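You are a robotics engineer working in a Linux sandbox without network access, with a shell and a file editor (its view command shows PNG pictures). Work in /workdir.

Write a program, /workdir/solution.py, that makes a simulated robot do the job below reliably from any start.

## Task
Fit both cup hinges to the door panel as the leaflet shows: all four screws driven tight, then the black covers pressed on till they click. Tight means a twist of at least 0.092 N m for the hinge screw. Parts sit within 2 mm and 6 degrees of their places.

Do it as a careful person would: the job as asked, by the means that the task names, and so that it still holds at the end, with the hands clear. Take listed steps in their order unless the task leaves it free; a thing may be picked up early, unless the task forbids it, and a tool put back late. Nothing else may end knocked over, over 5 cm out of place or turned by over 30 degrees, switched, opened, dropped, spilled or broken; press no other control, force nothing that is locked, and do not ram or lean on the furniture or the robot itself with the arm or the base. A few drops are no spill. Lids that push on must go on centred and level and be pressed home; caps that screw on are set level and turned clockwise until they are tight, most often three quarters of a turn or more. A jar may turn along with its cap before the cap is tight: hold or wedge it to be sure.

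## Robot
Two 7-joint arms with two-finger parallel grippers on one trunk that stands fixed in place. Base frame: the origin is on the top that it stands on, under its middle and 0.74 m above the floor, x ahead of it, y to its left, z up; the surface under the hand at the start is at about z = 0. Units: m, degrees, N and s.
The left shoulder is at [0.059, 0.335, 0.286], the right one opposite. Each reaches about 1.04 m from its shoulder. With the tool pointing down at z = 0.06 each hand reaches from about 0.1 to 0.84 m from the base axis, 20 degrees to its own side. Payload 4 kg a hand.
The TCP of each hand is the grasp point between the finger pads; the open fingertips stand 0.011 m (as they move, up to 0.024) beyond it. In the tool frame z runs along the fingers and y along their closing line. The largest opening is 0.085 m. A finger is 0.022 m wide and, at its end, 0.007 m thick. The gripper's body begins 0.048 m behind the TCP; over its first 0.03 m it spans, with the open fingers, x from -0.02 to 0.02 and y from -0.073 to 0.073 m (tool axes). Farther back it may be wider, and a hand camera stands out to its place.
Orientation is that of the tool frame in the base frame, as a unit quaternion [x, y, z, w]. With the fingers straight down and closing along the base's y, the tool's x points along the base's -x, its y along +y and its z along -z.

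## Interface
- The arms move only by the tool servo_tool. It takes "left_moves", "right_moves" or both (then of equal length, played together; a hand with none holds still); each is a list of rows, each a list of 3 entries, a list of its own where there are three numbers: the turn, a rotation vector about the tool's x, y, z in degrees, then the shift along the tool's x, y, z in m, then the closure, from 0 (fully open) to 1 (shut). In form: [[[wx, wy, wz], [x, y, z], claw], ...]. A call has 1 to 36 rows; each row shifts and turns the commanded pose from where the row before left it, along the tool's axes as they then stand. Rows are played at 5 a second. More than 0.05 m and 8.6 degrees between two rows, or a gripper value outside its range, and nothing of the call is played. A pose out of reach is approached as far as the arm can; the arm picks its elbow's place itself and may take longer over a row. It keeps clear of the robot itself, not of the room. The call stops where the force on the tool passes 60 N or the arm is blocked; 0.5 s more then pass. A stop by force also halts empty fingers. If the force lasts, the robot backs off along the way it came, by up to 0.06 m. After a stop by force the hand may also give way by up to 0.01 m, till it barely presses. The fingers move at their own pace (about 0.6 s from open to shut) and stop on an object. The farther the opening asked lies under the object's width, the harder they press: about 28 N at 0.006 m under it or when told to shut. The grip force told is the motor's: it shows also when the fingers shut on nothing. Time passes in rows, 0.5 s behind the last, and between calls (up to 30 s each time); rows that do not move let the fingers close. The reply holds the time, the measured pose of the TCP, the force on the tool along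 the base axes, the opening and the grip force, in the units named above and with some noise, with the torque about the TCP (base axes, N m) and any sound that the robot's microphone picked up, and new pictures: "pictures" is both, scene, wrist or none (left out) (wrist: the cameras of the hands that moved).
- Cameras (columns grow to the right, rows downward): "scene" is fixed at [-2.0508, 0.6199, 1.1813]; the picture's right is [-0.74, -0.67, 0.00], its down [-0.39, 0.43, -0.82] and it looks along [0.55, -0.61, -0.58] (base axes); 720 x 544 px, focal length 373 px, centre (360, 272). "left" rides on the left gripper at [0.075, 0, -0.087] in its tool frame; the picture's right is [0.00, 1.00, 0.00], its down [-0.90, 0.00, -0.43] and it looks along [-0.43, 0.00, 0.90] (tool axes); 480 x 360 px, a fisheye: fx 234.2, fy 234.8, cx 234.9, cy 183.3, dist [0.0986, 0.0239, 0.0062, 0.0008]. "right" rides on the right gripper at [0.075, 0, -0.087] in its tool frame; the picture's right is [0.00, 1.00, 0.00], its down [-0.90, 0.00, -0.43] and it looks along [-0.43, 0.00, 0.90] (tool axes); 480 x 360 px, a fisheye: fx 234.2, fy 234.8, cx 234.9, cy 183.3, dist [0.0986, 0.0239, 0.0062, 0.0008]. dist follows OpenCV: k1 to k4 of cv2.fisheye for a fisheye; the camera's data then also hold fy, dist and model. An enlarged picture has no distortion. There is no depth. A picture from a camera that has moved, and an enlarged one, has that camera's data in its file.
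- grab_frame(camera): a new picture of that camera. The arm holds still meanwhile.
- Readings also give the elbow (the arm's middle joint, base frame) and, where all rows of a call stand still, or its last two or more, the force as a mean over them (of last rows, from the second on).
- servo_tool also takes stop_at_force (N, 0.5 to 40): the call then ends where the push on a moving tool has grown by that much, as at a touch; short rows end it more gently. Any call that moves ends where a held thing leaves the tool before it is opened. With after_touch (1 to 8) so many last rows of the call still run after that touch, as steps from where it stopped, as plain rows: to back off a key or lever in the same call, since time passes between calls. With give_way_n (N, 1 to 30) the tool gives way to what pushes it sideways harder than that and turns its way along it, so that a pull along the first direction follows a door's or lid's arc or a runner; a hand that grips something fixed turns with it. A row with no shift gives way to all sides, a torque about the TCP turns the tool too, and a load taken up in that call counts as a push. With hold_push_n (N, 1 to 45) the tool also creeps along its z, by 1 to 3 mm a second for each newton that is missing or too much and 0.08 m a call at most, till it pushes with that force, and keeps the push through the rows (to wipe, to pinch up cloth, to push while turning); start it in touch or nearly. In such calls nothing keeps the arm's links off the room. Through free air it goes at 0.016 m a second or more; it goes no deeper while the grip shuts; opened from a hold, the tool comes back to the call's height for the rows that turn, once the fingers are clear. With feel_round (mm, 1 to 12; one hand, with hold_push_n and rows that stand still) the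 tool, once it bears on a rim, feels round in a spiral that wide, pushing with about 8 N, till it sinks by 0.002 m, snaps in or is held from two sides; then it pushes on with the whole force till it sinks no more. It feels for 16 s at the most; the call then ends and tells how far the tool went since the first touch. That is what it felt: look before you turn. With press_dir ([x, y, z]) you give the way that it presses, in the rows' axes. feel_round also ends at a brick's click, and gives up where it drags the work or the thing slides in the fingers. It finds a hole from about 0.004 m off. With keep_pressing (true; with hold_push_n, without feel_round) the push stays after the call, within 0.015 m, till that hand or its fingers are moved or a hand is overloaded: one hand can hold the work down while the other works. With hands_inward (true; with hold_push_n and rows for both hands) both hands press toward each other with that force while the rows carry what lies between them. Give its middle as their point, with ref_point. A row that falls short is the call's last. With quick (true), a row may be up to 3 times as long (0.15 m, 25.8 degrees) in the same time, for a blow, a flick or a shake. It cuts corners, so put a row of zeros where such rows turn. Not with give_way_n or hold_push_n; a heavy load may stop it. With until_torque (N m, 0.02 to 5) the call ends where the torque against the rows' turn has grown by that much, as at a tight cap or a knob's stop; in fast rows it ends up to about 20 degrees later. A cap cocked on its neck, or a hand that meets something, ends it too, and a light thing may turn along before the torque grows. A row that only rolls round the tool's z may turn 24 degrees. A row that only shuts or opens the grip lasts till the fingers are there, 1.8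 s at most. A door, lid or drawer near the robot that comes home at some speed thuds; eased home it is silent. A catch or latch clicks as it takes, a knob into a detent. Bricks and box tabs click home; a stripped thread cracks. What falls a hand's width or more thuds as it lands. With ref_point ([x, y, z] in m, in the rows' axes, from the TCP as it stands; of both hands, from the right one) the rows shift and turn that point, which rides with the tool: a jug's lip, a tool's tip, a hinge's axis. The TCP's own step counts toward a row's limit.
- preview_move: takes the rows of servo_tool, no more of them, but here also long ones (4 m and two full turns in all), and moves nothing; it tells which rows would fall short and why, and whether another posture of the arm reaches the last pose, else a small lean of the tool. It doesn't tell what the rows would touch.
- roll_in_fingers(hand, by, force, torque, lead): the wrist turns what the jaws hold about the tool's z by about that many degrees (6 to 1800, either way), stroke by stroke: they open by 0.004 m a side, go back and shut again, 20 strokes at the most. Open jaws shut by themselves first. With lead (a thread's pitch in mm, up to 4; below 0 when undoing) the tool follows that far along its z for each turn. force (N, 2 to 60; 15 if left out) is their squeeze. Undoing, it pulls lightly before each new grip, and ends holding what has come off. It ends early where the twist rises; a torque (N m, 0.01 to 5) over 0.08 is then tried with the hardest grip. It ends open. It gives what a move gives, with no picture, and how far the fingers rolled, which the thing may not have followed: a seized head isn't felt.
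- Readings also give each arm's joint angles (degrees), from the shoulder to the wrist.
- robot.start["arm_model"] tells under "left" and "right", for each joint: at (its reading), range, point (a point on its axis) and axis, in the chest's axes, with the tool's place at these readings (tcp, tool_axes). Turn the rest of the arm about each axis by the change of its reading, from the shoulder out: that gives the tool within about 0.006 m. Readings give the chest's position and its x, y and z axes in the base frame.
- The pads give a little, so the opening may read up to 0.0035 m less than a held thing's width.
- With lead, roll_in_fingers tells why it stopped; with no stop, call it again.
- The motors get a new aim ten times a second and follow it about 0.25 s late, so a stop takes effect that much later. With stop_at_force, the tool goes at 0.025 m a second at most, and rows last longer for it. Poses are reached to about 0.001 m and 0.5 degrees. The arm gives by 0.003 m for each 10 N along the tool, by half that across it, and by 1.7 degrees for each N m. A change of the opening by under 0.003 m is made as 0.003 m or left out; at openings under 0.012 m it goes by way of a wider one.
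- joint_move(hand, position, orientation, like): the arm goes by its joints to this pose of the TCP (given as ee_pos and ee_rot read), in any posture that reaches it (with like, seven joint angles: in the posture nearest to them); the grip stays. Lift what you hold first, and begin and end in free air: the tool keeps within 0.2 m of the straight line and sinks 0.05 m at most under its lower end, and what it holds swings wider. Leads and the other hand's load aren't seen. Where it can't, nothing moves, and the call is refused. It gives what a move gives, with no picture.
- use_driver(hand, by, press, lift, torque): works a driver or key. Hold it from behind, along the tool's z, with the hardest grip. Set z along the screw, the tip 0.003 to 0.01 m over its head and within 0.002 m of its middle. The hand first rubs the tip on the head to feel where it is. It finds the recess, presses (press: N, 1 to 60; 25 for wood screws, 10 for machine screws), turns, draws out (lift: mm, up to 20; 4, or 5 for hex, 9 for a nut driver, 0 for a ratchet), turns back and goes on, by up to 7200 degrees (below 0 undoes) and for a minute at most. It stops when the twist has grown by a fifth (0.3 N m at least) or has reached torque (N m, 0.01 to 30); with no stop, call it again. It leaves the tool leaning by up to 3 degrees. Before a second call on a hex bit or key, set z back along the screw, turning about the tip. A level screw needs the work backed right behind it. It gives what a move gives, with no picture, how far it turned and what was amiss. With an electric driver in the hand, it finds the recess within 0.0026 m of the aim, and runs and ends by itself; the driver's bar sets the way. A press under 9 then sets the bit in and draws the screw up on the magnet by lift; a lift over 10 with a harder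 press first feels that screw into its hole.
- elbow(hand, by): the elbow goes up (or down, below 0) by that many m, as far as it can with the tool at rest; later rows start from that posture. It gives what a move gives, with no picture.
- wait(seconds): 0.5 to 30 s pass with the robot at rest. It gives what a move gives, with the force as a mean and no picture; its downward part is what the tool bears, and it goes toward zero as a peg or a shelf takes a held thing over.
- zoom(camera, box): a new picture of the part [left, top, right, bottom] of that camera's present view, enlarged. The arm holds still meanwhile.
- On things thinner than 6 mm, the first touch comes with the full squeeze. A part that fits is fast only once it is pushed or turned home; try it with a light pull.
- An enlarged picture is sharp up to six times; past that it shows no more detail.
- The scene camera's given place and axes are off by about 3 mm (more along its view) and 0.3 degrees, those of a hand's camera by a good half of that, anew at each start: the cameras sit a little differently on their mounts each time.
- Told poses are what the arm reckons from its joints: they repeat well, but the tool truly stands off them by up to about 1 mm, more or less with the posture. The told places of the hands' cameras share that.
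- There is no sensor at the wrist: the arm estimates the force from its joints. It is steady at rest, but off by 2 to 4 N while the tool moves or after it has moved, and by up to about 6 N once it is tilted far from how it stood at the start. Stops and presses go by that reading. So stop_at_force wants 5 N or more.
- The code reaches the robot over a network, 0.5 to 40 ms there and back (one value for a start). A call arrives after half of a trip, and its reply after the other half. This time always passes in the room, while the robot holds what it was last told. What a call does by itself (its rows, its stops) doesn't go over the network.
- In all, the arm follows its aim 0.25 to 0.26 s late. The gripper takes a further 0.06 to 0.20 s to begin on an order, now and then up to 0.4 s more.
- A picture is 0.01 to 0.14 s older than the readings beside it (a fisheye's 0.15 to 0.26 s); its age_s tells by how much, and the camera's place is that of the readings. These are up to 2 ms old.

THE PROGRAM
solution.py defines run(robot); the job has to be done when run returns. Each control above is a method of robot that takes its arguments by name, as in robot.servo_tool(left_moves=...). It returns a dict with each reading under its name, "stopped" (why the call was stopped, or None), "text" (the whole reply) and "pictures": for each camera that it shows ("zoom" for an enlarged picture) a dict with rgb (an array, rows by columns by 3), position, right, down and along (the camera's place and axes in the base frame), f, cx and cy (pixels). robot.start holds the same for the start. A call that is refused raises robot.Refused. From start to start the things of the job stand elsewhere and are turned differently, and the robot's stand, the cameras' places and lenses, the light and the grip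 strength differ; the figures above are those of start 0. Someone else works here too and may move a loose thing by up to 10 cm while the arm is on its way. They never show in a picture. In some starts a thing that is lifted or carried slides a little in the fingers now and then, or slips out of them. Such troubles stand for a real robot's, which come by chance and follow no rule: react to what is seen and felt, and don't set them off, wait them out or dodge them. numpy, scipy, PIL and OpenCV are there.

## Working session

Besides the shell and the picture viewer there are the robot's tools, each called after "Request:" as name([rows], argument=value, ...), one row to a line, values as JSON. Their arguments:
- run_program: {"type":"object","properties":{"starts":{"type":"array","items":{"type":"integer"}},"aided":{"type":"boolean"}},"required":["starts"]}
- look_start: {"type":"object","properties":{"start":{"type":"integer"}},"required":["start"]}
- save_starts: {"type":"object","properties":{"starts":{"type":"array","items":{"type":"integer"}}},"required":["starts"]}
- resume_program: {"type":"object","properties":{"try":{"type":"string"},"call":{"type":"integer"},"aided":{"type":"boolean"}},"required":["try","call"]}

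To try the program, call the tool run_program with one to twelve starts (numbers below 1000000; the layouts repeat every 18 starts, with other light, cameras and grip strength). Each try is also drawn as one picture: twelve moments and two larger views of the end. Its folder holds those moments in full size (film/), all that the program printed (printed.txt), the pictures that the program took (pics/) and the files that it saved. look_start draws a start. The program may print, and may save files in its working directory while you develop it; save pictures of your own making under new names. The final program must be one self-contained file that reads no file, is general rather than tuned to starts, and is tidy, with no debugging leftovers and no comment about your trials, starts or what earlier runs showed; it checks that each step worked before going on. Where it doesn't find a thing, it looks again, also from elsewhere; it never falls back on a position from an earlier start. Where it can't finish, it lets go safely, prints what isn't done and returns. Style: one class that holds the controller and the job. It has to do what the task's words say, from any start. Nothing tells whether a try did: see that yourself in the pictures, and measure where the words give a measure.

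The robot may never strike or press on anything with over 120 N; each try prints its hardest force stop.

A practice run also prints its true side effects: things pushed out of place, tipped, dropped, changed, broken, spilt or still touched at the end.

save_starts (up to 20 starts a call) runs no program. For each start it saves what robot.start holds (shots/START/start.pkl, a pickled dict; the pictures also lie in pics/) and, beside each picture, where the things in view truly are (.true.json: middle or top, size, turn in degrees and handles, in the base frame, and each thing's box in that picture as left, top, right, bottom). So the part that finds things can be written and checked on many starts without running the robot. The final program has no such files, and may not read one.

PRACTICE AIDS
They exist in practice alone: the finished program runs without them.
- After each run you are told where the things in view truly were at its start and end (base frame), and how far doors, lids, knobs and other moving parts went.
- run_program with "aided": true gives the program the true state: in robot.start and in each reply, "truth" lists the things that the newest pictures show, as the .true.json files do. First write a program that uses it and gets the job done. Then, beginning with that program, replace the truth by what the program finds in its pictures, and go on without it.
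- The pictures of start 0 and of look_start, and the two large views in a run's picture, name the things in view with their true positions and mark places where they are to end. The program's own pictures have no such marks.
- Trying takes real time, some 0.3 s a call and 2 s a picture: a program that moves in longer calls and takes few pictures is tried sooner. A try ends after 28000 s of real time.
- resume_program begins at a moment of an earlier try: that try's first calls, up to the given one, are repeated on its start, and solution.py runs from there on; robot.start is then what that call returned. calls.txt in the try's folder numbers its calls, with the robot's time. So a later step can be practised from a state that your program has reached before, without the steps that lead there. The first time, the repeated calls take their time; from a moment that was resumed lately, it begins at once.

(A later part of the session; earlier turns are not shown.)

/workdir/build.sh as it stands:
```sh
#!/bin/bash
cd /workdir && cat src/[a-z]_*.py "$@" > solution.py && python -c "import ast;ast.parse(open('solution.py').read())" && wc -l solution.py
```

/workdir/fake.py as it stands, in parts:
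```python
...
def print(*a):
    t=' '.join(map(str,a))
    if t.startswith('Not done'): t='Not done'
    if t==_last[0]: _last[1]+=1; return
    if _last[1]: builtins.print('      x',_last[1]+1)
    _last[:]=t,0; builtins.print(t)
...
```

Request:
run_program(starts=[160,161,162,163,164,165,166,167,168,169,170,171])

```text
start 160: the program ran to its end; ended at 1102 s after 672 calls; force stops 0; side effects: none; picture: runs/045_start160/film.png
truly, at the start (base frame, m): laminated door panel middle [0.363, 0.071, 0.009], turned -88.0 degrees; cup hinge middle [0.166, -0.131, 0.038], turned -156.0 degrees; cup hinge middle [0.445, -0.14, 0.038], turned -95.0 degrees; hinge screw middle [0.143, 0.235, 0.003], turned 94.0 degrees; hinge screw middle [0.138, 0.133, 0.004], turned 68.0 degrees; hinge screw middle [0.293, -0.133, 0.004], turned 47.0 degrees; hinge screw middle [0.323, -0.244, 0.004], turned -87.0 degrees; hinge cover middle [0.354, -0.174, 0.005], turned -88.0 degrees; hinge cover middle [0.07, 0.1, 0.005], turned -93.0 degrees; electric cross screwdriver middle [0.43, 0.282, 0.159], turned 0.0 degrees; way bar (green end pushed in: it drives in; red: o middle [0.43, 0.277, 0.108], slid to 0.005 (shut -0.005, open 0.005); electric cross screwdriver shaft middle [0.43, 0.283, 0.055], turned to -0.0 degrees (shut 0.0, open 360.0); tool block middle [0.43, 0.283, 0.035], turned 0.0 degrees; plywood drawer bottom middle [0.472, -0.37, 0.084], turned -90.0 degrees; door hinges leaflet middle [0.629, 0.065, 0.133], turned -90.0 degrees; long divider middle [0.439, -0.37, 0.032], turned -90.0 degrees
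truly, at the end (base frame, m): laminated door panel middle [0.36, 0.069, 0.009], turned -89.0 degrees; cup hinge middle [0.436, 0.156, 0.044], turned -88.0 degrees; cup hinge middle [0.44, -0.014, 0.044], turned -89.0 degrees; hinge screw middle [0.426, 0.178, 0.015], turned 132.0 degrees; hinge screw middle [0.427, 0.134, 0.015], turned 161.0 degrees; hinge cover middle [0.431, -0.014, 0.023], turned -88.0 degrees; hinge cover middle [0.427, 0.156, 0.023], turned -88.0 degrees; oak drawer front middle [0.239, -0.615, 0.031], turned -90.0 degrees; left drawer side middle [0.381, -0.78, 0.031], turned -92.0 degrees; short divider middle [0.295, -0.37, 0.032], turned -90.0 degrees; short divider middle [0.331, -0.37, 0.032], turned -90.0 degrees; short divider middle [0.367, -0.37, 0.032], turned -90.0 degrees; plywood drawer bottom middle [0.472, -0.37, 0.084], turned -90.0 degrees; long divider middle [0.403, -0.37, 0.032], turned -90.0 degrees; cross screwdriver middle [0.35, 0.363, 0.015], turned 0.0 degrees; divider rack middle [0.385, -0.37, 0.013], turned -90.0 degrees
truly, parts that move: way bar (green end pushed in: it drives in; red: o slides from -5 (shut) to 5 (open) mm: 5 at the start, 5 to 5 on the way, 5 at the end; electric cross screwdriver shaft turns from 0 (shut) to 360 (open) degrees: -0 at the start, -7712.8 to -0 on the way, -7712.8 at the end
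Trying to press the cover on the right hinge: the cover slipped out of the fingers.

start 161: the program ran to its end; ended at 1274 s after 755 calls; force stops 0; side effects: none; picture: runs/045_start161/film.png
truly, at the start (base frame, m): laminated door panel middle [0.355, 0.065, 0.009], turned -90.0 degrees; cup hinge middle [0.344, -0.209, 0.038], turned -94.0 degrees; cup hinge middle [0.409, -0.146, 0.038], turned 61.0 degrees; hinge screw middle [0.142, 0.149, 0.003], turned -104.0 degrees; hinge screw middle [0.218, -0.085, 0.003], turned -170.0 degrees; hinge screw middle [0.232, 0.191, 0.003], turned -26.0 degrees; hinge screw middle [0.171, -0.096, 0.003], turned 145.0 degrees; hinge cover middle [0.289, -0.15, 0.005], turned -1.0 degrees; hinge cover middle [0.096, -0.109, 0.005], turned -109.0 degrees; electric cross screwdriver middle [0.43, 0.282, 0.159], turned 0.0 degrees; way bar (green end pushed in: it drives in; red: o middle [0.43, 0.277, 0.108], slid to 0.005 (shut -0.005, open 0.005); door hinges leaflet middle [0.606, 0.122, 0.133], turned -91.0 degrees; electric cross screwdriver shaft middle [0.43, 0.283, 0.055], turned to -0.0 degrees (shut 0.0, open 360.0); tool block middle [0.43, 0.283, 0.035], turned 0.0 degrees; plywood drawer bottom middle [0.472, -0.37, 0.084], turned -90.0 degrees; short divider middle [0.367, -0.37, 0.032], turned -90.0 degrees
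truly, at the end (base frame, m): laminated door panel middle [0.353, 0.064, 0.009], turned -90.0 degrees; cup hinge middle [0.43, 0.149, 0.044], turned -89.0 degrees; cup hinge middle [0.431, -0.021, 0.044], turned -90.0 degrees; hinge screw middle [0.421, 0.127, 0.015], turned 161.0 degrees; hinge screw middle [0.421, 0.172, 0.015], turned -172.0 degrees; hinge cover middle [0.422, -0.021, 0.023], turned -90.0 degrees; hinge cover middle [0.418, 0.148, 0.029], turned -89.0 degrees; oak drawer front middle [0.239, -0.615, 0.031], turned -90.0 degrees; left drawer side middle [0.381, -0.78, 0.031], turned -92.0 degrees; short divider middle [0.295, -0.37, 0.032], turned -90.0 degrees; short divider middle [0.331, -0.37, 0.032], turned -90.0 degrees; short divider middle [0.367, -0.37, 0.032], turned -90.0 degrees; plywood drawer bottom middle [0.472, -0.37, 0.084], turned -90.0 degrees; electric cross screwdriver middle [0.43, 0.281, 0.159], turned 0.0 degrees; long divider middle [0.403, -0.37, 0.032], turned -90.0 degrees; cross screwdriver middle [0.35, 0.363, 0.015], turned 0.0 degrees
truly, parts that move: way bar (green end pushed in: it drives in; red: o slides from -5 (shut) to 5 (open) mm: 5 at the start, 5 to 5 on the way, 5 at the end; electric cross screwdriver shaft turns from 0 (shut) to 360 (open) degrees: -0 at the start, -7777.9 to -0 on the way, -7777.9 at the end
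Trying to set the right screw of the right hinge: the screw slipped out of the fingers.
Trying to press the cover on the left hinge: the cover slipped out of the fingers.
Trying to press the cover on the left hinge: the cover did not click.
Trying to press the cover on the left hinge: the arm has no clear way to its goal.
Trying to press the cover on the left hinge: the arm has no clear way to its goal.
Trying to press the cover on the left hinge: the arm has no clear way to its goal.
Trying to press the cover on the left hinge: the arm has no clear way to its goal.
Trying to press the cover on the left hinge: the arm has no clear way to its goal.
Trying to press the cover on the left hinge: the arm has no clear way to its goal.
Trying to press the cover on the left hinge: the arm has no clear way to its goal.
Trying to press the cover on the left hinge: the arm has no clear way to its goal.
Trying to press the cover on the left hinge: the arm has no clear way to its goal.
Trying to press the cover on the left hinge: the arm has no clear way to its goal.
Trying to press the cover on the left hinge: the arm has no clear way to its goal.
Trying to press the cover on the left hinge: the arm has no clear way to its goal.
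Trying to press the cover on the left hinge: the arm has no clear way to its goal.
Trying to press the cover on the left hinge: the arm has no clear way to its goal.
Not done: press the cover on the left hinge.

start 162: the program ran to its end; ended at 1068 s after 668 calls; force stops 0; side effects: none; picture: runs/045_start162/film.png
truly, at the start (base frame, m): laminated door panel middle [0.305, 0.115, 0.009], turned -90.0 degrees; cup hinge middle [0.303, -0.138, 0.038], turned 154.0 degrees; cup hinge middle [0.408, -0.087, 0.038], turned -86.0 degrees; hinge screw middle [0.079, 0.067, 0.004], turned -77.0 degrees; hinge screw middle [0.193, -0.195, 0.004], turned 51.0 degrees; hinge screw middle [0.107, -0.022, 0.003], turned 76.0 degrees; hinge screw middle [0.091, 0.038, 0.003], turned 84.0 degrees; hinge cover middle [0.098, -0.13, 0.005], turned 176.0 degrees; hinge cover middle [0.49, -0.203, 0.005], turned 146.0 degrees; plywood drawer bottom middle [0.422, -0.32, 0.084], turned -90.0 degrees; door hinges leaflet middle [0.556, 0.133, 0.133], turned -92.0 degrees; electric cross screwdriver middle [0.38, 0.332, 0.159], turned 0.0 degrees; long divider middle [0.389, -0.32, 0.032], turned -90.0 degrees; long divider middle [0.353, -0.32, 0.032], turned -90.0 degrees; way bar (green end pushed in: it drives in; red: o middle [0.38, 0.327, 0.108], slid to 0.005 (shut -0.005, open 0.005); short divider middle [0.317, -0.32, 0.032], turned -90.0 degrees
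truly, at the end (base frame, m): laminated door panel middle [0.305, 0.115, 0.009], turned -90.0 degrees; cup hinge middle [0.383, 0.2, 0.044], turned -91.0 degrees; cup hinge middle [0.382, 0.03, 0.044], turned -90.0 degrees; hinge screw middle [0.373, 0.177, 0.015], turned 159.0 degrees; hinge screw middle [0.374, 0.222, 0.015], turned 127.0 degrees; hinge screw middle [0.372, 0.007, 0.015], turned 9.0 degrees; hinge cover middle [0.373, 0.03, 0.023], turned 89.0 degrees; hinge cover middle [0.374, 0.2, 0.023], turned -92.0 degrees; oak drawer front middle [0.189, -0.565, 0.031], turned -90.0 degrees; left drawer side middle [0.331, -0.73, 0.031], turned -92.0 degrees; electric cross screwdriver middle [0.38, 0.334, 0.159], turned -1.0 degrees; cross screwdriver middle [0.3, 0.413, 0.015], turned 0.0 degrees; dovetailed drawer leaflet middle [0.589, -0.64, 0.133], turned -90.0 degrees; plywood drawer bottom middle [0.422, -0.32, 0.084], turned -90.0 degrees; short divider middle [0.281, -0.32, 0.032], turned -90.0 degrees; short divider middle [0.245, -0.32, 0.032], turned -90.0 degrees
truly, parts that move: way bar (green end pushed in: it drives in; red: o slides from -5 (shut) to 5 (open) mm: 5 at the start, 5 to 5 on the way, 5 at the end; electric cross screwdriver shaft turns from 0 (shut) to 360 (open) degrees: -0 at the start, -7559.7 to -0 on the way, -7559.7 at the end
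Trying to set the right screw of the right hinge: the screw slipped out of the fingers.
Trying to set the right screw of the right hinge: the screw did not go in.

start 163: the program ran to its end; ended at 1108 s after 655 calls; force stops 0; side effects: none; picture: runs/045_start163/film.png
truly, at the start (base frame, m): laminated door panel middle [0.401, 0.049, 0.009], turned -91.0 degrees; cup hinge middle [0.108, 0.019, 0.038], turned -170.0 degrees; cup hinge middle [0.194, -0.11, 0.038], turned -120.0 degrees; hinge screw middle [0.171, 0.201, 0.004], turned -62.0 degrees; hinge screw middle [0.289, -0.13, 0.003], turned 123.0 degrees; hinge screw middle [0.268, 0.178, 0.003], turned -166.0 degrees; hinge screw middle [0.248, -0.134, 0.003], turned -145.0 degrees; hinge cover middle [0.375, -0.2, 0.005], turned 109.0 degrees; hinge cover middle [0.425, -0.199, 0.005], turned 88.0 degrees; plywood drawer bottom middle [0.472, -0.37, 0.084], turned -90.0 degrees; long divider middle [0.439, -0.37, 0.032], turned -90.0 degrees; long divider middle [0.403, -0.37, 0.032], turned -90.0 degrees; door hinges leaflet middle [0.616, 0.047, 0.133], turned -90.0 degrees; short divider middle [0.367, -0.37, 0.032], turned -90.0 degrees; short divider middle [0.331, -0.37, 0.032], turned -90.0 degrees; divider rack middle [0.385, -0.37, 0.013], turned -90.0 degrees
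truly, at the end (base frame, m): laminated door panel middle [0.398, 0.047, 0.009], turned -91.0 degrees; cup hinge middle [0.478, 0.131, 0.044], turned -91.0 degrees; cup hinge middle [0.474, -0.039, 0.044], turned -92.0 degrees; hinge screw middle [0.469, 0.153, 0.015], turned 158.0 degrees; hinge screw middle [0.465, -0.017, 0.015], turned 127.0 degrees; hinge screw middle [0.468, 0.108, 0.015], turned -143.0 degrees; hinge cover middle [0.469, 0.131, 0.023], turned 89.0 degrees; hinge cover middle [0.465, -0.039, 0.023], turned 89.0 degrees; oak drawer front middle [0.239, -0.615, 0.031], turned -90.0 degrees; left drawer side middle [0.381, -0.78, 0.031], turned -92.0 degrees; short divider middle [0.295, -0.37, 0.032], turned -90.0 degrees; short divider middle [0.331, -0.37, 0.032], turned -90.0 degrees; short divider middle [0.367, -0.37, 0.032], turned -90.0 degrees; electric cross screwdriver middle [0.431, 0.283, 0.159], turned 0.0 degrees; plywood drawer bottom middle [0.472, -0.37, 0.084], turned -90.0 degrees; long divider middle [0.403, -0.37, 0.032], turned -90.0 degrees
truly, parts that move: way bar (green end pushed in: it drives in; red: o slides from -5 (shut) to 5 (open) mm: 5 at the start, 5 to 5 on the way, 5 at the end; electric cross screwdriver shaft turns from 0 (shut) to 360 (open) degrees: -0 at the start, -7640.5 to -0 on the way, -7640.5 at the end

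start 164: the program ran to its end; ended at 1044 s after 628 calls; force stops 0; side effects: none; picture: runs/045_start164/film.png
truly, at the start (base frame, m): laminated door panel middle [0.349, 0.068, 0.009], turned -89.0 degrees; cup hinge middle [0.419, -0.21, 0.038], turned -72.0 degrees; cup hinge middle [0.49, -0.057, 0.038], turned -88.0 degrees; hinge screw middle [0.122, -0.051, 0.003], turned 157.0 degrees; hinge screw middle [0.1, -0.017, 0.003], turned -173.0 degrees; hinge screw middle [0.143, -0.182, 0.003], turned -69.0 degrees; hinge screw middle [0.168, -0.076, 0.003], turned 155.0 degrees; hinge cover middle [0.273, -0.167, 0.005], turned 10.0 degrees; hinge cover middle [0.124, 0.087, 0.005], turned -120.0 degrees; electric cross screwdriver middle [0.43, 0.282, 0.159], turned 0.0 degrees; way bar (green end pushed in: it drives in; red: o middle [0.43, 0.277, 0.108], slid to 0.005 (shut -0.005, open 0.005); electric cross screwdriver shaft middle [0.43, 0.283, 0.055], turned to -0.0 degrees (shut 0.0, open 360.0); tool block middle [0.43, 0.283, 0.035], turned 0.0 degrees; door hinges leaflet middle [0.629, 0.065, 0.133], turned -90.0 degrees; plywood drawer bottom middle [0.472, -0.37, 0.084], turned -90.0 degrees; cross screwdriver middle [0.35, 0.363, 0.015], turned 0.0 degrees
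truly, at the end (base frame, m): laminated door panel middle [0.349, 0.067, 0.009], turned -89.0 degrees; cup hinge middle [0.427, -0.017, 0.044], turned -90.0 degrees; cup hinge middle [0.425, 0.153, 0.044], turned -89.0 degrees; hinge screw middle [0.416, 0.13, 0.015], turned -168.0 degrees; hinge screw middle [0.415, 0.175, 0.015], turned 132.0 degrees; hinge cover middle [0.418, -0.017, 0.023], turned -90.0 degrees; hinge cover middle [0.416, 0.153, 0.023], turned -90.0 degrees; oak drawer front middle [0.239, -0.615, 0.031], turned -90.0 degrees; left drawer side middle [0.381, -0.78, 0.031], turned -92.0 degrees; short divider middle [0.295, -0.37, 0.032], turned -90.0 degrees; short divider middle [0.331, -0.37, 0.032], turned -90.0 degrees; short divider middle [0.367, -0.37, 0.032], turned -90.0 degrees; plywood drawer bottom middle [0.472, -0.37, 0.084], turned -90.0 degrees; electric cross screwdriver middle [0.43, 0.282, 0.159], turned 0.0 degrees; long divider middle [0.403, -0.37, 0.032], turned -90.0 degrees; cross screwdriver middle [0.35, 0.363, 0.015], turned 0.0 degrees
truly, parts that move: way bar (green end pushed in: it drives in; red: o slides from -5 (shut) to 5 (open) mm: 5 at the start, 5 to 5 on the way, 5 at the end; electric cross screwdriver shaft turns from 0 (shut) to 360 (open) degrees: -0 at the start, -7841 to -0 on the way, -7841 at the end

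start 165: the program ran to its end; ended at 1259 s after 768 calls; force stops 0; side effects: none; picture: runs/045_start165/film.png
truly, at the start (base frame, m): laminated door panel middle [0.391, 0.069, 0.009], turned -99.0 degrees; cup hinge middle [0.209, -0.101, 0.038], turned 69.0 degrees; cup hinge middle [0.531, -0.186, 0.038], turned -11.0 degrees; hinge screw middle [0.253, -0.166, 0.003], turned 67.0 degrees; hinge screw middle [0.14, 0.162, 0.003], turned 138.0 degrees; hinge screw middle [0.131, 0.045, 0.004], turned -82.0 degrees; hinge screw middle [0.295, 0.269, 0.004], turned 50.0 degrees; hinge cover middle [0.082, 0.077, 0.005], turned -77.0 degrees; hinge cover middle [0.201, -0.223, 0.005], turned -124.0 degrees; electric cross screwdriver middle [0.43, 0.282, 0.159], turned 0.0 degrees; way bar (green end pushed in: it drives in; red: o middle [0.43, 0.277, 0.108], slid to 0.005 (shut -0.005, open 0.005); electric cross screwdriver shaft middle [0.43, 0.283, 0.055], turned to -0.0 degrees (shut 0.0, open 360.0); plywood drawer bottom middle [0.472, -0.37, 0.084], turned -90.0 degrees; tool block middle [0.43, 0.283, 0.035], turned 0.0 degrees; long divider middle [0.439, -0.37, 0.032], turned -90.0 degrees; long divider middle [0.403, -0.37, 0.032], turned -90.0 degrees
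truly, at the end (base frame, m): laminated door panel middle [0.391, 0.068, 0.009], turned -99.0 degrees; cup hinge middle [0.481, 0.14, 0.044], turned -99.0 degrees; cup hinge middle [0.454, -0.028, 0.044], turned -100.0 degrees; hinge screw middle [0.448, -0.004, 0.015], turned 149.0 degrees; hinge screw middle [0.468, 0.119, 0.015], turned 117.0 degrees; hinge screw middle [0.475, 0.164, 0.015], turned -28.0 degrees; hinge cover middle [0.472, 0.141, 0.023], turned 81.0 degrees; hinge cover middle [0.445, -0.026, 0.023], turned -100.0 degrees; oak drawer front middle [0.239, -0.615, 0.031], turned -90.0 degrees; left drawer side middle [0.381, -0.78, 0.031], turned -92.0 degrees; short divider middle [0.295, -0.37, 0.032], turned -90.0 degrees; short divider middle [0.331, -0.37, 0.032], turned -90.0 degrees; short divider middle [0.367, -0.37, 0.032], turned -90.0 degrees; plywood drawer bottom middle [0.472, -0.37, 0.084], turned -90.0 degrees; long divider middle [0.403, -0.37, 0.032], turned -90.0 degrees; cross screwdriver middle [0.35, 0.363, 0.015], turned 0.0 degrees
truly, parts that move: way bar (green end pushed in: it drives in; red: o slides from -5 (shut) to 5 (open) mm: 5 at the start, 5 to 5 on the way, 5 at the end; electric cross screwdriver shaft turns from 0 (shut) to 360 (open) degrees: -0 at the start, -7544.4 to -0 on the way, -7544.4 at the end
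Trying to set the right screw of the left hinge: the panel is not where it was seen.
Trying to set the right screw of the left hinge: the screw slipped out of the fingers.
Trying to press the cover on the left hinge: the cover slipped out of the fingers.
Trying to press the cover on the left hinge: the cover did not go in.

start 166: the program ran to its end; ended at 1088 s after 687 calls; force stops 0; side effects: none; picture: runs/045_start166/film.png
truly, at the start (base frame, m): laminated door panel middle [0.341, 0.177, 0.009], turned -88.0 degrees; cup hinge middle [0.085, -0.13, 0.038], turned -148.0 degrees; cup hinge middle [0.203, -0.133, 0.038], turned 159.0 degrees; hinge screw middle [0.445, -0.011, 0.003], turned 73.0 degrees; hinge screw middle [0.168, 0.036, 0.003], turned 176.0 degrees; hinge screw middle [0.116, 0.084, 0.004], turned -178.0 degrees; hinge screw middle [0.209, -0.082, 0.003], turned -155.0 degrees; hinge cover middle [0.302, -0.064, 0.005], turned 174.0 degrees; hinge cover middle [0.342, -0.128, 0.005], turned 19.0 degrees; door hinges leaflet middle [0.581, 0.107, 0.133], turned -88.0 degrees; electric cross screwdriver middle [0.43, 0.382, 0.159], turned 0.0 degrees; way bar (green end pushed in: it drives in; red: o middle [0.43, 0.377, 0.108], slid to 0.005 (shut -0.005, open 0.005); plywood drawer bottom middle [0.472, -0.27, 0.084], turned -90.0 degrees; electric cross screwdriver shaft middle [0.43, 0.383, 0.055], turned to -0.0 degrees (shut 0.0, open 360.0); tool block middle [0.43, 0.383, 0.035], turned 0.0 degrees; long divider middle [0.439, -0.27, 0.032], turned -90.0 degrees
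truly, at the end (base frame, m): laminated door panel middle [0.342, 0.176, 0.009], turned -88.0 degrees; cup hinge middle [0.417, 0.263, 0.044], turned -88.0 degrees; cup hinge middle [0.421, 0.093, 0.044], turned -89.0 degrees; hinge screw middle [0.407, 0.285, 0.015], turned 160.0 degrees; hinge screw middle [0.408, 0.24, 0.015], turned -180.0 degrees; hinge cover middle [0.412, 0.093, 0.023], turned 91.0 degrees; hinge cover middle [0.408, 0.262, 0.023], turned 91.0 degrees; oak drawer front middle [0.239, -0.515, 0.031], turned -90.0 degrees; left drawer side middle [0.381, -0.68, 0.031], turned -92.0 degrees; electric cross screwdriver middle [0.429, 0.383, 0.159], turned 0.0 degrees; cross screwdriver middle [0.35, 0.463, 0.015], turned 0.0 degrees; way bar (green end pushed in: it drives in; red: o middle [0.429, 0.378, 0.109], slid to 0.005 (shut -0.005, open 0.005); tool block middle [0.428, 0.383, 0.035], turned 0.0 degrees
truly, parts that move: way bar (green end pushed in: it drives in; red: o slides from -5 (shut) to 5 (open) mm: 5 at the start, 5 to 5 on the way, 5 at the end; electric cross screwdriver shaft turns from 0 (shut) to 360 (open) degrees: -0 at the start, -7888.7 to -0 on the way, -7888.7 at the end
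Trying to set the left screw of the right hinge: the screw did not go in.
Trying to set the left screw of the right hinge: the panel is not where it was seen.
Trying to tighten the left screw of the right hinge: the screw is no longer in its hole.

start 167: the program ran to its end; ended at 1239 s after 814 calls; force stops 0; side effects: none; picture: runs/045_start167/film.png
truly, at the start (base frame, m): laminated door panel middle [0.359, 0.565, 0.009], turned -90.0 degrees; cup hinge middle [0.357, 0.361, 0.038], turned 47.0 degrees; cup hinge middle [0.468, 0.302, 0.038], turned -101.0 degrees; hinge screw middle [0.145, 0.502, 0.003], turned 146.0 degrees; hinge screw middle [0.294, 0.363, 0.004], turned 149.0 degrees; hinge screw middle [0.482, 0.426, 0.003], turned 105.0 degrees; hinge screw middle [0.159, 0.461, 0.003], turned 79.0 degrees; hinge cover middle [0.253, 0.287, 0.005], turned -95.0 degrees; hinge cover middle [0.228, 0.362, 0.005], turned 0.0 degrees; door hinges leaflet middle [0.618, 0.606, 0.133], turned -90.0 degrees; electric cross screwdriver middle [0.43, 0.782, 0.159], turned 0.0 degrees; way bar (green end pushed in: it drives in; red: o middle [0.43, 0.777, 0.108], slid to 0.005 (shut -0.005, open 0.005); plywood drawer bottom middle [0.472, 0.13, 0.084], turned -90.0 degrees; short divider middle [0.367, 0.13, 0.032], turned -90.0 degrees; electric cross screwdriver shaft middle [0.43, 0.783, 0.055], turned to -0.0 degrees (shut 0.0, open 360.0); long divider middle [0.403, 0.13, 0.032], turned -90.0 degrees
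truly, at the end (base frame, m): laminated door panel middle [0.357, 0.563, 0.009], turned -91.0 degrees; cup hinge middle [0.436, 0.647, 0.044], turned -90.0 degrees; cup hinge middle [0.434, 0.477, 0.044], turned -91.0 degrees; hinge screw middle [0.426, 0.624, 0.015], turned -22.0 degrees; hinge screw middle [0.427, 0.669, 0.015], turned 132.0 degrees; hinge cover middle [0.427, 0.647, 0.023], turned 89.0 degrees; hinge cover middle [0.425, 0.477, 0.023], turned 89.0 degrees; electric cross screwdriver middle [0.428, 0.783, 0.159], turned 0.0 degrees; way bar (green end pushed in: it drives in; red: o middle [0.429, 0.777, 0.109], slid to 0.005 (shut -0.005, open 0.005); screw block middle [0.195, 0.565, 0.008], turned -90.0 degrees; electric cross screwdriver shaft middle [0.43, 0.782, 0.055], turned to -7546.9 degrees (shut 0.0, open 360.0); tool block middle [0.431, 0.783, 0.035], turned 0.0 degrees; cross screwdriver middle [0.35, 0.863, 0.015], turned 0.0 degrees; door hinges leaflet middle [0.618, 0.606, 0.133], turned -90.0 degrees
truly, parts that move: way bar (green end pushed in: it drives in; red: o slides from -5 (shut) to 5 (open) mm: 5 at the start, 5 to 5 on the way, 5 at the end; electric cross screwdriver shaft turns from 0 (shut) to 360 (open) degrees: -0 at the start, -7546.9 to -0 on the way, -7546.9 at the end
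Trying to set the left screw of the right hinge: the screw slipped out of the fingers.
Trying to set the right screw of the left hinge: the screw slipped out of the fingers.
Trying to set the left screw of the left hinge: the screw did not go in.
Trying to put the driver back: the driver did not go in.

start 168: the program ran to its end; ended at 1050 s after 615 calls; force stops 0; side effects: none; picture: runs/045_start168/film.png
truly, at the start (base frame, m): laminated door panel middle [0.355, 0.065, 0.009], turned -86.0 degrees; cup hinge middle [0.53, -0.207, 0.038], turned 61.0 degrees; cup hinge middle [0.427, -0.214, 0.038], turned -16.0 degrees; hinge screw middle [0.121, -0.012, 0.003], turned -81.0 degrees; hinge screw middle [0.11, 0.125, 0.003], turned 150.0 degrees; hinge screw middle [0.257, -0.143, 0.004], turned -20.0 degrees; hinge screw middle [0.371, -0.123, 0.003], turned 90.0 degrees; hinge cover middle [0.131, -0.156, 0.005], turned 28.0 degrees; hinge cover middle [0.34, -0.204, 0.005], turned 50.0 degrees; plywood drawer bottom middle [0.472, -0.37, 0.084], turned -90.0 degrees; electric cross screwdriver middle [0.43, 0.282, 0.159], turned 0.0 degrees; long divider middle [0.439, -0.37, 0.032], turned -90.0 degrees; long divider middle [0.403, -0.37, 0.032], turned -90.0 degrees; way bar (green end pushed in: it drives in; red: o middle [0.43, 0.277, 0.108], slid to 0.005 (shut -0.005, open 0.005); short divider middle [0.367, -0.37, 0.032], turned -90.0 degrees; door hinges leaflet middle [0.626, 0.071, 0.133], turned -89.0 degrees
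truly, at the end (base frame, m): laminated door panel middle [0.354, 0.063, 0.009], turned -86.0 degrees; cup hinge middle [0.438, -0.016, 0.044], turned -86.0 degrees; cup hinge middle [0.425, 0.153, 0.044], turned -86.0 degrees; hinge screw middle [0.417, 0.13, 0.015], turned 133.0 degrees; hinge screw middle [0.43, -0.039, 0.015], turned 132.0 degrees; hinge screw middle [0.414, 0.175, 0.015], turned 163.0 degrees; hinge cover middle [0.416, 0.153, 0.023], turned -85.0 degrees; hinge cover middle [0.428, -0.017, 0.023], turned -86.0 degrees; oak drawer front middle [0.239, -0.615, 0.031], turned -90.0 degrees; left drawer side middle [0.381, -0.78, 0.031], turned -92.0 degrees; short divider middle [0.295, -0.37, 0.032], turned -90.0 degrees; short divider middle [0.331, -0.37, 0.032], turned -90.0 degrees; short divider middle [0.367, -0.37, 0.032], turned -90.0 degrees; electric cross screwdriver middle [0.431, 0.286, 0.159], turned 0.0 degrees; plywood drawer bottom middle [0.472, -0.37, 0.084], turned -90.0 degrees; long divider middle [0.403, -0.37, 0.032], turned -90.0 degrees
truly, parts that move: way bar (green end pushed in: it drives in; red: o slides from -5 (shut) to 5 (open) mm: 5 at the start, 5 to 5 on the way, 5 at the end; electric cross screwdriver shaft turns from 0 (shut) to 360 (open) degrees: -0 at the start, -7673.2 to -0 on the way, -7673.2 at the end

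start 169: the program ran to its end; ended at 1244 s after 747 calls; force stops 0; side effects: none; picture: runs/045_start169/film.png
truly, at the start (base frame, m): laminated door panel middle [0.241, 0.076, 0.009], turned -89.0 degrees; cup hinge middle [0.156, -0.174, 0.038], turned -87.0 degrees; cup hinge middle [0.309, -0.145, 0.038], turned -133.0 degrees; hinge screw middle [0.233, -0.106, 0.003], turned -91.0 degrees; hinge screw middle [0.112, -0.263, 0.003], turned -157.0 degrees; hinge screw middle [0.228, -0.241, 0.003], turned -22.0 degrees; hinge cover middle [0.029, -0.098, 0.005], turned 32.0 degrees; hinge cover middle [0.377, -0.168, 0.005], turned 77.0 degrees; door hinges leaflet middle [0.529, 0.065, 0.133], turned -90.0 degrees; plywood drawer bottom middle [0.372, -0.37, 0.084], turned -90.0 degrees; long divider middle [0.339, -0.37, 0.032], turned -90.0 degrees; long divider middle [0.303, -0.37, 0.032], turned -90.0 degrees; electric cross screwdriver middle [0.33, 0.282, 0.159], turned 0.0 degrees; short divider middle [0.267, -0.37, 0.032], turned -90.0 degrees; dovetailed drawer leaflet middle [0.539, -0.69, 0.133], turned -90.0 degrees; divider rack middle [0.285, -0.37, 0.013], turned -90.0 degrees
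truly, at the end (base frame, m): laminated door panel middle [0.239, 0.076, 0.009], turned -89.0 degrees; cup hinge middle [0.318, -0.007, 0.044], turned -88.0 degrees; cup hinge middle [0.315, 0.163, 0.044], turned -90.0 degrees; hinge screw middle [0.306, 0.14, 0.015], turned -155.0 degrees; hinge screw middle [0.305, 0.185, 0.015], turned 130.0 degrees; hinge screw middle [0.309, -0.03, 0.015], turned 162.0 degrees; hinge cover middle [0.309, -0.007, 0.023], turned -88.0 degrees; hinge cover middle [0.306, 0.163, 0.023], turned 90.0 degrees; oak drawer front middle [0.139, -0.615, 0.031], turned -90.0 degrees; left drawer side middle [0.281, -0.78, 0.031], turned -92.0 degrees; dovetailed drawer leaflet middle [0.539, -0.69, 0.133], turned -90.0 degrees; plywood drawer bottom middle [0.372, -0.37, 0.084], turned -90.0 degrees; short divider middle [0.267, -0.37, 0.032], turned -90.0 degrees; short divider middle [0.231, -0.37, 0.032], turned -90.0 degrees; long divider middle [0.303, -0.37, 0.032], turned -90.0 degrees; short divider middle [0.195, -0.37, 0.032], turned -90.0 degrees
truly, parts that move: way bar (green end pushed in: it drives in; red: o slides from -5 (shut) to 5 (open) mm: 5 at the start, 5 to 5 on the way, 5 at the end; electric cross screwdriver shaft turns from 0 (shut) to 360 (open) degrees: -0 at the start, -7558.7 to -0 on the way, -7558.7 at the end
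Trying to set the left screw of the right hinge: no way to take the screw was found.

start 170: the program ran to its end; ended at 1103 s after 664 calls; force stops 0; side effects: none; picture: runs/045_start170/film.png
truly, at the start (base frame, m): laminated door panel middle [0.297, 0.123, 0.009], turned -91.0 degrees; cup hinge middle [0.198, -0.105, 0.038], turned -174.0 degrees; cup hinge middle [0.12, -0.127, 0.038], turned -3.0 degrees; hinge screw middle [0.279, -0.091, 0.003], turned -80.0 degrees; hinge screw middle [0.093, 0.104, 0.003], turned -114.0 degrees; hinge screw middle [0.182, -0.169, 0.003], turned 145.0 degrees; hinge screw middle [0.448, -0.043, 0.003], turned 23.0 degrees; hinge cover middle [0.099, -0.064, 0.005], turned -17.0 degrees; hinge cover middle [0.337, -0.091, 0.005], turned 98.0 degrees; electric cross screwdriver middle [0.38, 0.332, 0.159], turned 0.0 degrees; way bar (green end pushed in: it drives in; red: o middle [0.38, 0.327, 0.108], slid to 0.005 (shut -0.005, open 0.005); plywood drawer bottom middle [0.422, -0.32, 0.084], turned -90.0 degrees; door hinges leaflet middle [0.579, 0.115, 0.133], turned -90.0 degrees; electric cross screwdriver shaft middle [0.38, 0.333, 0.055], turned to -0.0 degrees (shut 0.0, open 360.0); long divider middle [0.389, -0.32, 0.032], turned -90.0 degrees; long divider middle [0.353, -0.32, 0.032], turned -90.0 degrees
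truly, at the end (base frame, m): laminated door panel middle [0.296, 0.122, 0.009], turned -91.0 degrees; cup hinge middle [0.375, 0.206, 0.044], turned -91.0 degrees; cup hinge middle [0.373, 0.036, 0.044], turned -91.0 degrees; hinge screw middle [0.365, 0.183, 0.015], turned 130.0 degrees; hinge screw middle [0.366, 0.228, 0.015], turned 126.0 degrees; hinge cover middle [0.366, 0.206, 0.023], turned -91.0 degrees; hinge cover middle [0.363, 0.036, 0.023], turned 89.0 degrees; oak drawer front middle [0.189, -0.565, 0.031], turned -90.0 degrees; left drawer side middle [0.331, -0.73, 0.031], turned -92.0 degrees; electric cross screwdriver middle [0.381, 0.332, 0.159], turned 0.0 degrees; cross screwdriver middle [0.3, 0.413, 0.015], turned 0.0 degrees; dovetailed drawer leaflet middle [0.589, -0.64, 0.133], turned -90.0 degrees; plywood drawer bottom middle [0.422, -0.32, 0.084], turned -90.0 degrees; short divider middle [0.281, -0.32, 0.032], turned -90.0 degrees; short divider middle [0.245, -0.32, 0.032], turned -90.0 degrees; short divider middle [0.317, -0.32, 0.032], turned -90.0 degrees
truly, parts that move: way bar (green end pushed in: it drives in; red: o slides from -5 (shut) to 5 (open) mm: 5 at the start, 5 to 5 on the way, 5 at the end; electric cross screwdriver shaft turns from 0 (shut) to 360 (open) degrees: -0 at the start, -7746.6 to -0 on the way, -7746.6 at the end

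start 171: the program ran to its end; ended at 1270 s after 773 calls; force stops 0; side effects: none; picture: runs/045_start171/film.png
truly, at the start (base frame, m): laminated door panel middle [0.331, 0.083, 0.009], turned -90.0 degrees; cup hinge middle [0.272, -0.194, 0.038], turned -8.0 degrees; cup hinge middle [0.471, -0.146, 0.038], turned 69.0 degrees; hinge screw middle [0.178, -0.122, 0.003], turned 104.0 degrees; hinge screw middle [0.301, -0.11, 0.003], turned 122.0 degrees; hinge screw middle [0.137, 0.002, 0.003], turned -150.0 degrees; hinge screw middle [0.205, -0.209, 0.003], turned 106.0 degrees; hinge cover middle [0.386, -0.169, 0.005], turned 3.0 degrees; hinge cover middle [0.118, -0.06, 0.005], turned 8.0 degrees; electric cross screwdriver middle [0.43, 0.282, 0.159], turned 0.0 degrees; plywood drawer bottom middle [0.472, -0.37, 0.084], turned -90.0 degrees; way bar (green end pushed in: it drives in; red: o middle [0.43, 0.277, 0.108], slid to 0.005 (shut -0.005, open 0.005); door hinges leaflet middle [0.625, 0.103, 0.133], turned -89.0 degrees; long divider middle [0.439, -0.37, 0.032], turned -90.0 degrees; long divider middle [0.403, -0.37, 0.032], turned -90.0 degrees; short divider middle [0.367, -0.37, 0.032], turned -90.0 degrees
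truly, at the end (base frame, m): laminated door panel middle [0.333, 0.081, 0.009], turned -91.0 degrees; cup hinge middle [0.411, 0.165, 0.044], turned -91.0 degrees; cup hinge middle [0.409, -0.005, 0.044], turned -91.0 degrees; hinge screw middle [0.401, 0.143, 0.015], turned -83.0 degrees; hinge screw middle [0.402, 0.188, 0.015], turned 158.0 degrees; hinge cover middle [0.4, -0.005, 0.023], turned -91.0 degrees; hinge cover middle [0.402, 0.165, 0.023], turned -91.0 degrees; oak drawer front middle [0.239, -0.615, 0.031], turned -90.0 degrees; left drawer side middle [0.381, -0.78, 0.031], turned -92.0 degrees; short divider middle [0.295, -0.37, 0.032], turned -90.0 degrees; short divider middle [0.331, -0.37, 0.032], turned -90.0 degrees; short divider middle [0.367, -0.37, 0.032], turned -90.0 degrees; plywood drawer bottom middle [0.472, -0.37, 0.084], turned -90.0 degrees; electric cross screwdriver middle [0.431, 0.283, 0.159], turned -1.0 degrees; long divider middle [0.403, -0.37, 0.032], turned -90.0 degrees; divider rack middle [0.385, -0.37, 0.013], turned -90.0 degrees
truly, parts that move: way bar (green end pushed in: it drives in; red: o slides from -5 (shut) to 5 (open) mm: 5 at the start, 5 to 5 on the way, 5 at the end; electric cross screwdriver shaft turns from 0 (shut) to 360 (open) degrees: -0 at the start, -7528.1 to -0 on the way, -7528.1 at the end
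Trying to fit the left hinge: the hinge did not sit well in the fingers.
Trying to set the right screw of the right hinge: the screw did not go in.
Trying to set the right screw of the left hinge: the screw slipped out of the fingers.
Trying to set the right screw of the left hinge: the screw did not go in.
Trying to set the right screw of the left hinge: the screw did not go in.
Trying to set the right screw of the left hinge: the screw slipped out of the fingers.
```

```bash
cd /workdir; ls runs/045_start161 ; ls runs/045_start161/pics | wc -l; tail -130 runs/045_start161/calls.txt | cut -c1-150 | awk '{printf "%s | ", $0} END {print ""}' | cut -c1-6000
```

```text
calls.txt
film
film.png
pics
printed.txt
solution.py
282
626 1064.6 s servo_tool | 627 1065.7 s servo_tool | 628 1068.2 s servo_tool | 629 1069.3 s wait | 630 1070.4 s servo_tool | 631 1071.5 s servo_tool | 632 1072.6 s servo_tool | 633 1073.7 s servo_tool | 634 1074.8 s servo_tool | 635 1076.0 s servo_tool | 636 1077.1 s servo_tool | 637 1078.2 s servo_tool | 638 1079.3 s servo_tool | 639 1080.4 s servo_tool | 640 1081.5 s servo_tool | 641 1082.6 s servo_tool | 642 1084.4 s servo_tool | 643 1086.3 s servo_tool | 644 1089.6 s servo_tool | 645 1091.9 s elbow | 646 1092.4 s preview_move | 647 1096.1 s servo_tool | 648 1096.1 s zoom | 649 1097.6 s servo_tool | 650 1100.9 s servo_tool | 651 1102.0 s servo_tool | 652 1103.5 s servo_tool | 653 1105.6 s servo_tool | 654 1105.8 s preview_move | 655 1107.1 s servo_tool | 656 1109.7 s servo_tool | 657 1110.8 s wait | 658 1114.3 s servo_tool | 659 1114.5 s preview_move | 660 1117.2 s servo_tool | 661 1118.9 s servo_tool | 662 1118.9 s grab_frame | 663 1119.0 s zoom | 664 1119.0 s zoom | 665 1119.0 s zoom | 666 1119.0 s zoom | 667 1119.0 s zoom | 668 1121.7 s preview_move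 | 669 1125.0 s servo_tool | 670 1125.0 s zoom | 671 1126.5 s servo_tool | 672 1129.8 s servo_tool | 673 1131.0 s servo_tool | 674 1132.5 s servo_tool | 675 1134.6 s servo_tool | 676 1134.7 s preview_move | 677 1136.0 s servo_tool | 678 1138.5 s servo_tool | 679 1139.6 s servo_tool | 680 1139.7 s zoom | 681 1140.0 s zoom | 682 1140.0 s zoom | 683 1142.6 s servo_tool | 684 1143.9 s servo_tool | 685 1145.6 s servo_tool | 686 1146.8 s servo_tool | 687 1147.9 s servo_tool | 688 1149.0 s servo_tool | 689 1151.2 s servo_tool | 690 1152.3 s wait | 691 1153.4 s servo_tool | 692 1154.5 s servo_tool | 693 1155.6 s servo_tool | 694 1156.8 s servo_tool | 695 1157.9 s servo_tool | 696 1159.0 s servo_tool | 697 1160.1 s servo_tool | 698 1161.2 s servo_tool | 699 1162.3 s servo_tool | 700 1163.4 s servo_tool | 701 1164.5 s servo_tool | 702 1165.6 s servo_tool | 703 1166.8 s servo_tool | 704 1168.5 s servo_tool | 705 1170.4 s servo_tool | 706 1171.9 s servo_tool | 707 1173.8 s servo_tool | 708 1174.9 s wait | 709 1176.0 s servo_tool | 710 1177.1 s servo_tool | 711 1178.2 s servo_tool | 712 1179.3 s servo_tool | 713 1180.4 s servo_tool | 714 1181.5 s servo_tool | 715 1182.7 s servo_tool | 716 1183.8 s servo_tool | 717 1185.4 s servo_tool | 718 1186.5 s servo_tool | 719 1187.6 s servo_tool | 720 1188.7 s servo_tool | 721 1189.8 s servo_tool | 722 1190.9 s servo_tool | 723 1192.1 s servo_tool | 724 1193.2 s wait | 725 1196.0 s servo_tool | 726 1199.2 s preview_move | 727 1201.3 s servo_tool | 728 1208.6 s servo_tool | 729 1209.8 s servo_tool | 730 1210.8 s elbow | 731 1213.7 s elbow | 732 1215.3 s elbow | 733 1218.6 s elbow | 734 1220.1 s elbow | 735 1223.2 s elbow | 736 1224.9 s elbow | 737 1227.7 s elbow | 738 1229.4 s elbow | 739 1232.4 s elbow | 740 1234.5 s elbow | 741 1237.8 s elbow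 | 742 1239.8 s elbow | 743 1243.2 s elbow | 744 1244.8 s elbow | 745 1247.9 s elbow | 746 1249.9 s elbow | 747 1253.2 s elbow | 748 1254.8 s elbow | 749 1258.4 s elbow | 750 1260.2 s elbow | 751 1263.7 s elbow | 752 1265.7 s elbow | 753 1269.3 s elbow | 754 1271.3 s elbow | 755 1274.5 s elbow | 
```

```bash
cd /workdir && cat mkres.py; ls runs/045_start161/pics | tail -14; cat runs/045_start161/pics/$(ls runs/045_start161/pics | grep json | tail -1); python - <<'E'
import cv2,glob,numpy as np
f=sorted(glob.glob('runs/045_start161/pics/*.png'))[-11:]
print(f)
ims=[cv2.resize(cv2.imread(x),(400,400)) for x in (f[0],f[-4],f[-3],f[-2],f[-1])]
ims.append(ims[0]*0)
cv2.imwrite('pics/m1.png',np.vstack([np.hstack(ims[:3]),np.hstack(ims[3:])]))
E
```

```text
# mkres.py RUN CALL : writes dev/resume.py that restores what the run knew at that call (no load held)
from lib import *
import base64
R=[r for r in views(sys.argv[1]).values() if r['call']<=int(sys.argv[2])]; r=R[-1]
mount={q['hand']:inverse(q['tool'])@q['cam'] for q in R}
ARM=json.loads(json.dumps(pickle.load(open(f'shots/{int(sys.argv[1].split("start")[1])%18}/start.pkl','rb'))['arm_model'],default=lambda a:a.tolist()))
things=[(m,f.tolist(),None if s is None else s.tolist()) for m,f,s in r['things']]
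open('dev/resume.py','w').write(f'''

_THINGS={things!r}
_MOUNT={ {k:v.tolist() for k,v in mount.items()}!r}
_init0=HingeFitter.__init__
def _init(self,robot):
    start=dict(robot.start)
    start.setdefault('arm_model',{ARM!r})
    start['pictures']={{h:robot.grab_frame(camera=h)['pictures'][h] for h in HANDS}}
    class P:
        def __getattr__(s,k): return start if k=='start' else getattr(robot,k)
    _init0(self,P())
    self.mount={{k:np.array(v) for k,v in _MOUNT.items()}}; self.hand={r['hand']!r}; self.awake=True; self.things=[]
    for h in HANDS: self.claw[h]=float(np.clip(1-self.reading('opening',h)/0.085,0,1))
    for m,f,s in _THINGS:
        t=self.add(globals()[m],np.array(f),0.3); t.seat=None if s is None else np.array(s)
        if m in('STAND','WALL','UNSEEN','PANEL','DRIVER','BLOCK'): setattr(self,m.lower(),t)
        if s is not None:
            cup=self.cups[int(t.seat[1,3]>0)]
            if m=='HINGE': cup.hinge=t; cup.seat=turned(cup.seat,heading(t.seat[:3,0]))
            if m=='COVER': cup.cover=t
            if m=='SCREW':
                hole=min(self.holes,key=lambda h:abs(self.flange(h.cup,h.y)[1,3]-t.seat[1,3])); hole.screw=t; hole.tight=hole.driven=t.seat[2,3]<0.024
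    _J[0]=self
    {sys.argv[3] if len(sys.argv)>3 else 'pass'}
HingeFitter.__init__=_init
''')
print([(m,desc(f),s is not None) for m,f,s in r['things'] if m[:5] in('HINGE','COVER','SCREW')],r['hand'],r['load'],r['call'])
719_zoom.json
719_zoom.png
720_zoom.json
720_zoom.png
721_zoom.json
721_zoom.png
724_zoom.json
724_zoom.png
734_zoom.json
734_zoom.png
735_zoom.json
735_zoom.png
736_zoom.json
736_zoom.png
{"position": [0.3378, 0.1492, 0.2007], "right": [-0.0068, 1.0, -0.0052], "down": [0.9029, 0.0083, 0.4298], "along": [0.4299, -0.0018, -0.9029], "f": 1372.5, "cx": 239.1, "cy": 238.4, "age_s": 0.247}['runs/045_start161/pics/701_zoom.png', 'runs/045_start161/pics/716_left.png', 'runs/045_start161/pics/717_zoom.png', 'runs/045_start161/pics/718_zoom.png', 'runs/045_start161/pics/719_zoom.png', 'runs/045_start161/pics/720_zoom.png', 'runs/045_start161/pics/721_zoom.png', 'runs/045_start161/pics/724_zoom.png', 'runs/045_start161/pics/734_zoom.png', 'runs/045_start161/pics/735_zoom.png', 'runs/045_start161/pics/736_zoom.png']
```

View /workdir/pics/m1.png

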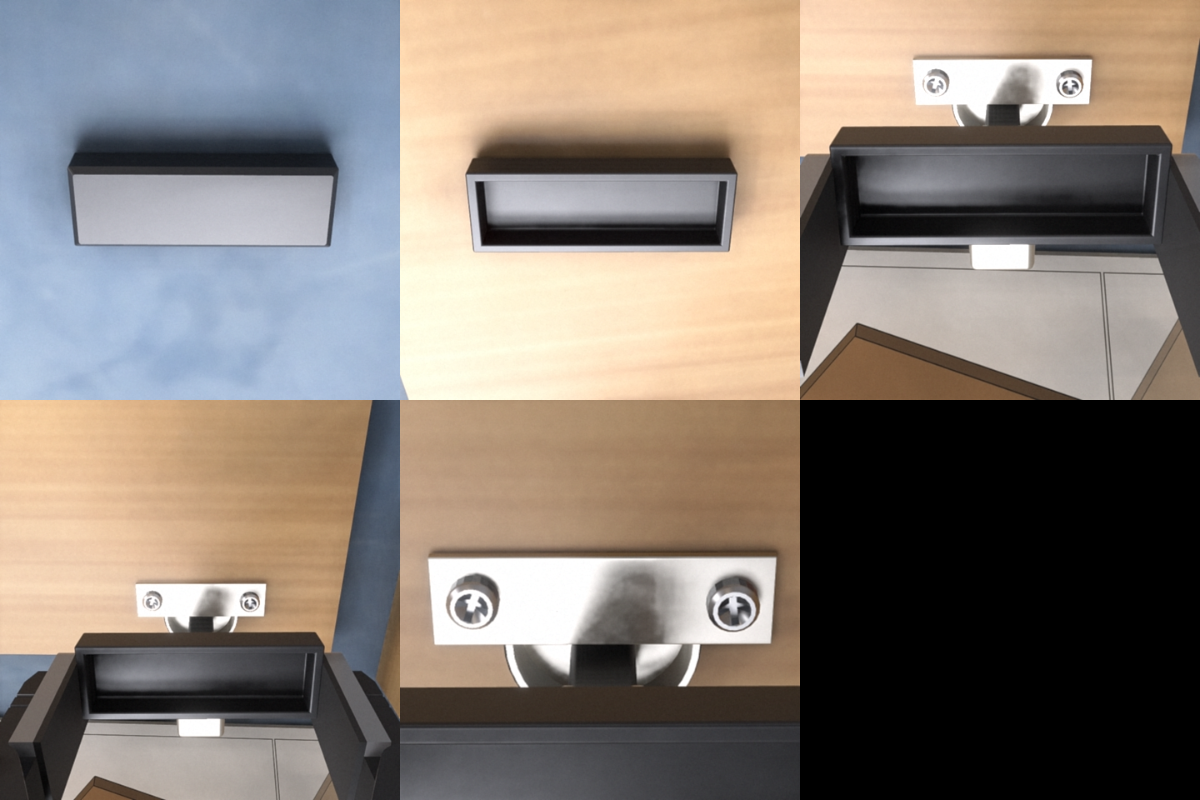

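```bash
cd /workdir && cp solution.py old/solution_045.py
python mkres.py 043_start143 9999 "self.move_panel(placed((0.353,0.064,0))); self.hand='right'; self.calibrate(); self.hand='left'; c=self.claw['left']; self.grip(0.085); self.calibrate(); self.grip(0.046); cov=self.loose(COVER)[0]; vars(cov).update(frame=self.panel.frame@self.flange(self.cups[1])@placed(UP*1.5*MM),examined=True,score=1.0); self.cups[1].presses=1; self.setbacks=2; _w(self.reading('joint angles'),_p(self.tool())); self.late=lambda: self.state['time']>1290" && ./build.sh dev/log.py dev/resume.py
```

```text
[('SCREW_BLOCK', ([193.23, 65.17, 0.0], [0.0, 0.0, 0.0]), False), ('HINGE', ([433.38, -20.95, 6.47], [0.8, 0.0, 0.0]), True), ('HINGE', ([433.0, 149.05, 6.47], [0.1, 0.0, 0.0]), True), ('COVER', ([423.88, -21.07, 17.97], [0.8, 0.0, 0.0]), True), ('COVER', ([96.87, -108.83, 0.0], [-18.8, 0.0, 0.0]), False), ('SCREW', ([423.47, 171.54, 21.67], [0.1, 0.0, 0.0]), True), ('SCREW', ([424.19, -43.57, 21.67], [0.8, 0.0, 0.0]), True), ('SCREW', ([423.54, 126.54, 21.67], [0.1, 0.0, 0.0]), True), ('SCREW', ([423.58, 1.42, 21.67], [0.8, 0.0, 0.0]), True)] left COVER 576
1962 solution.py
```

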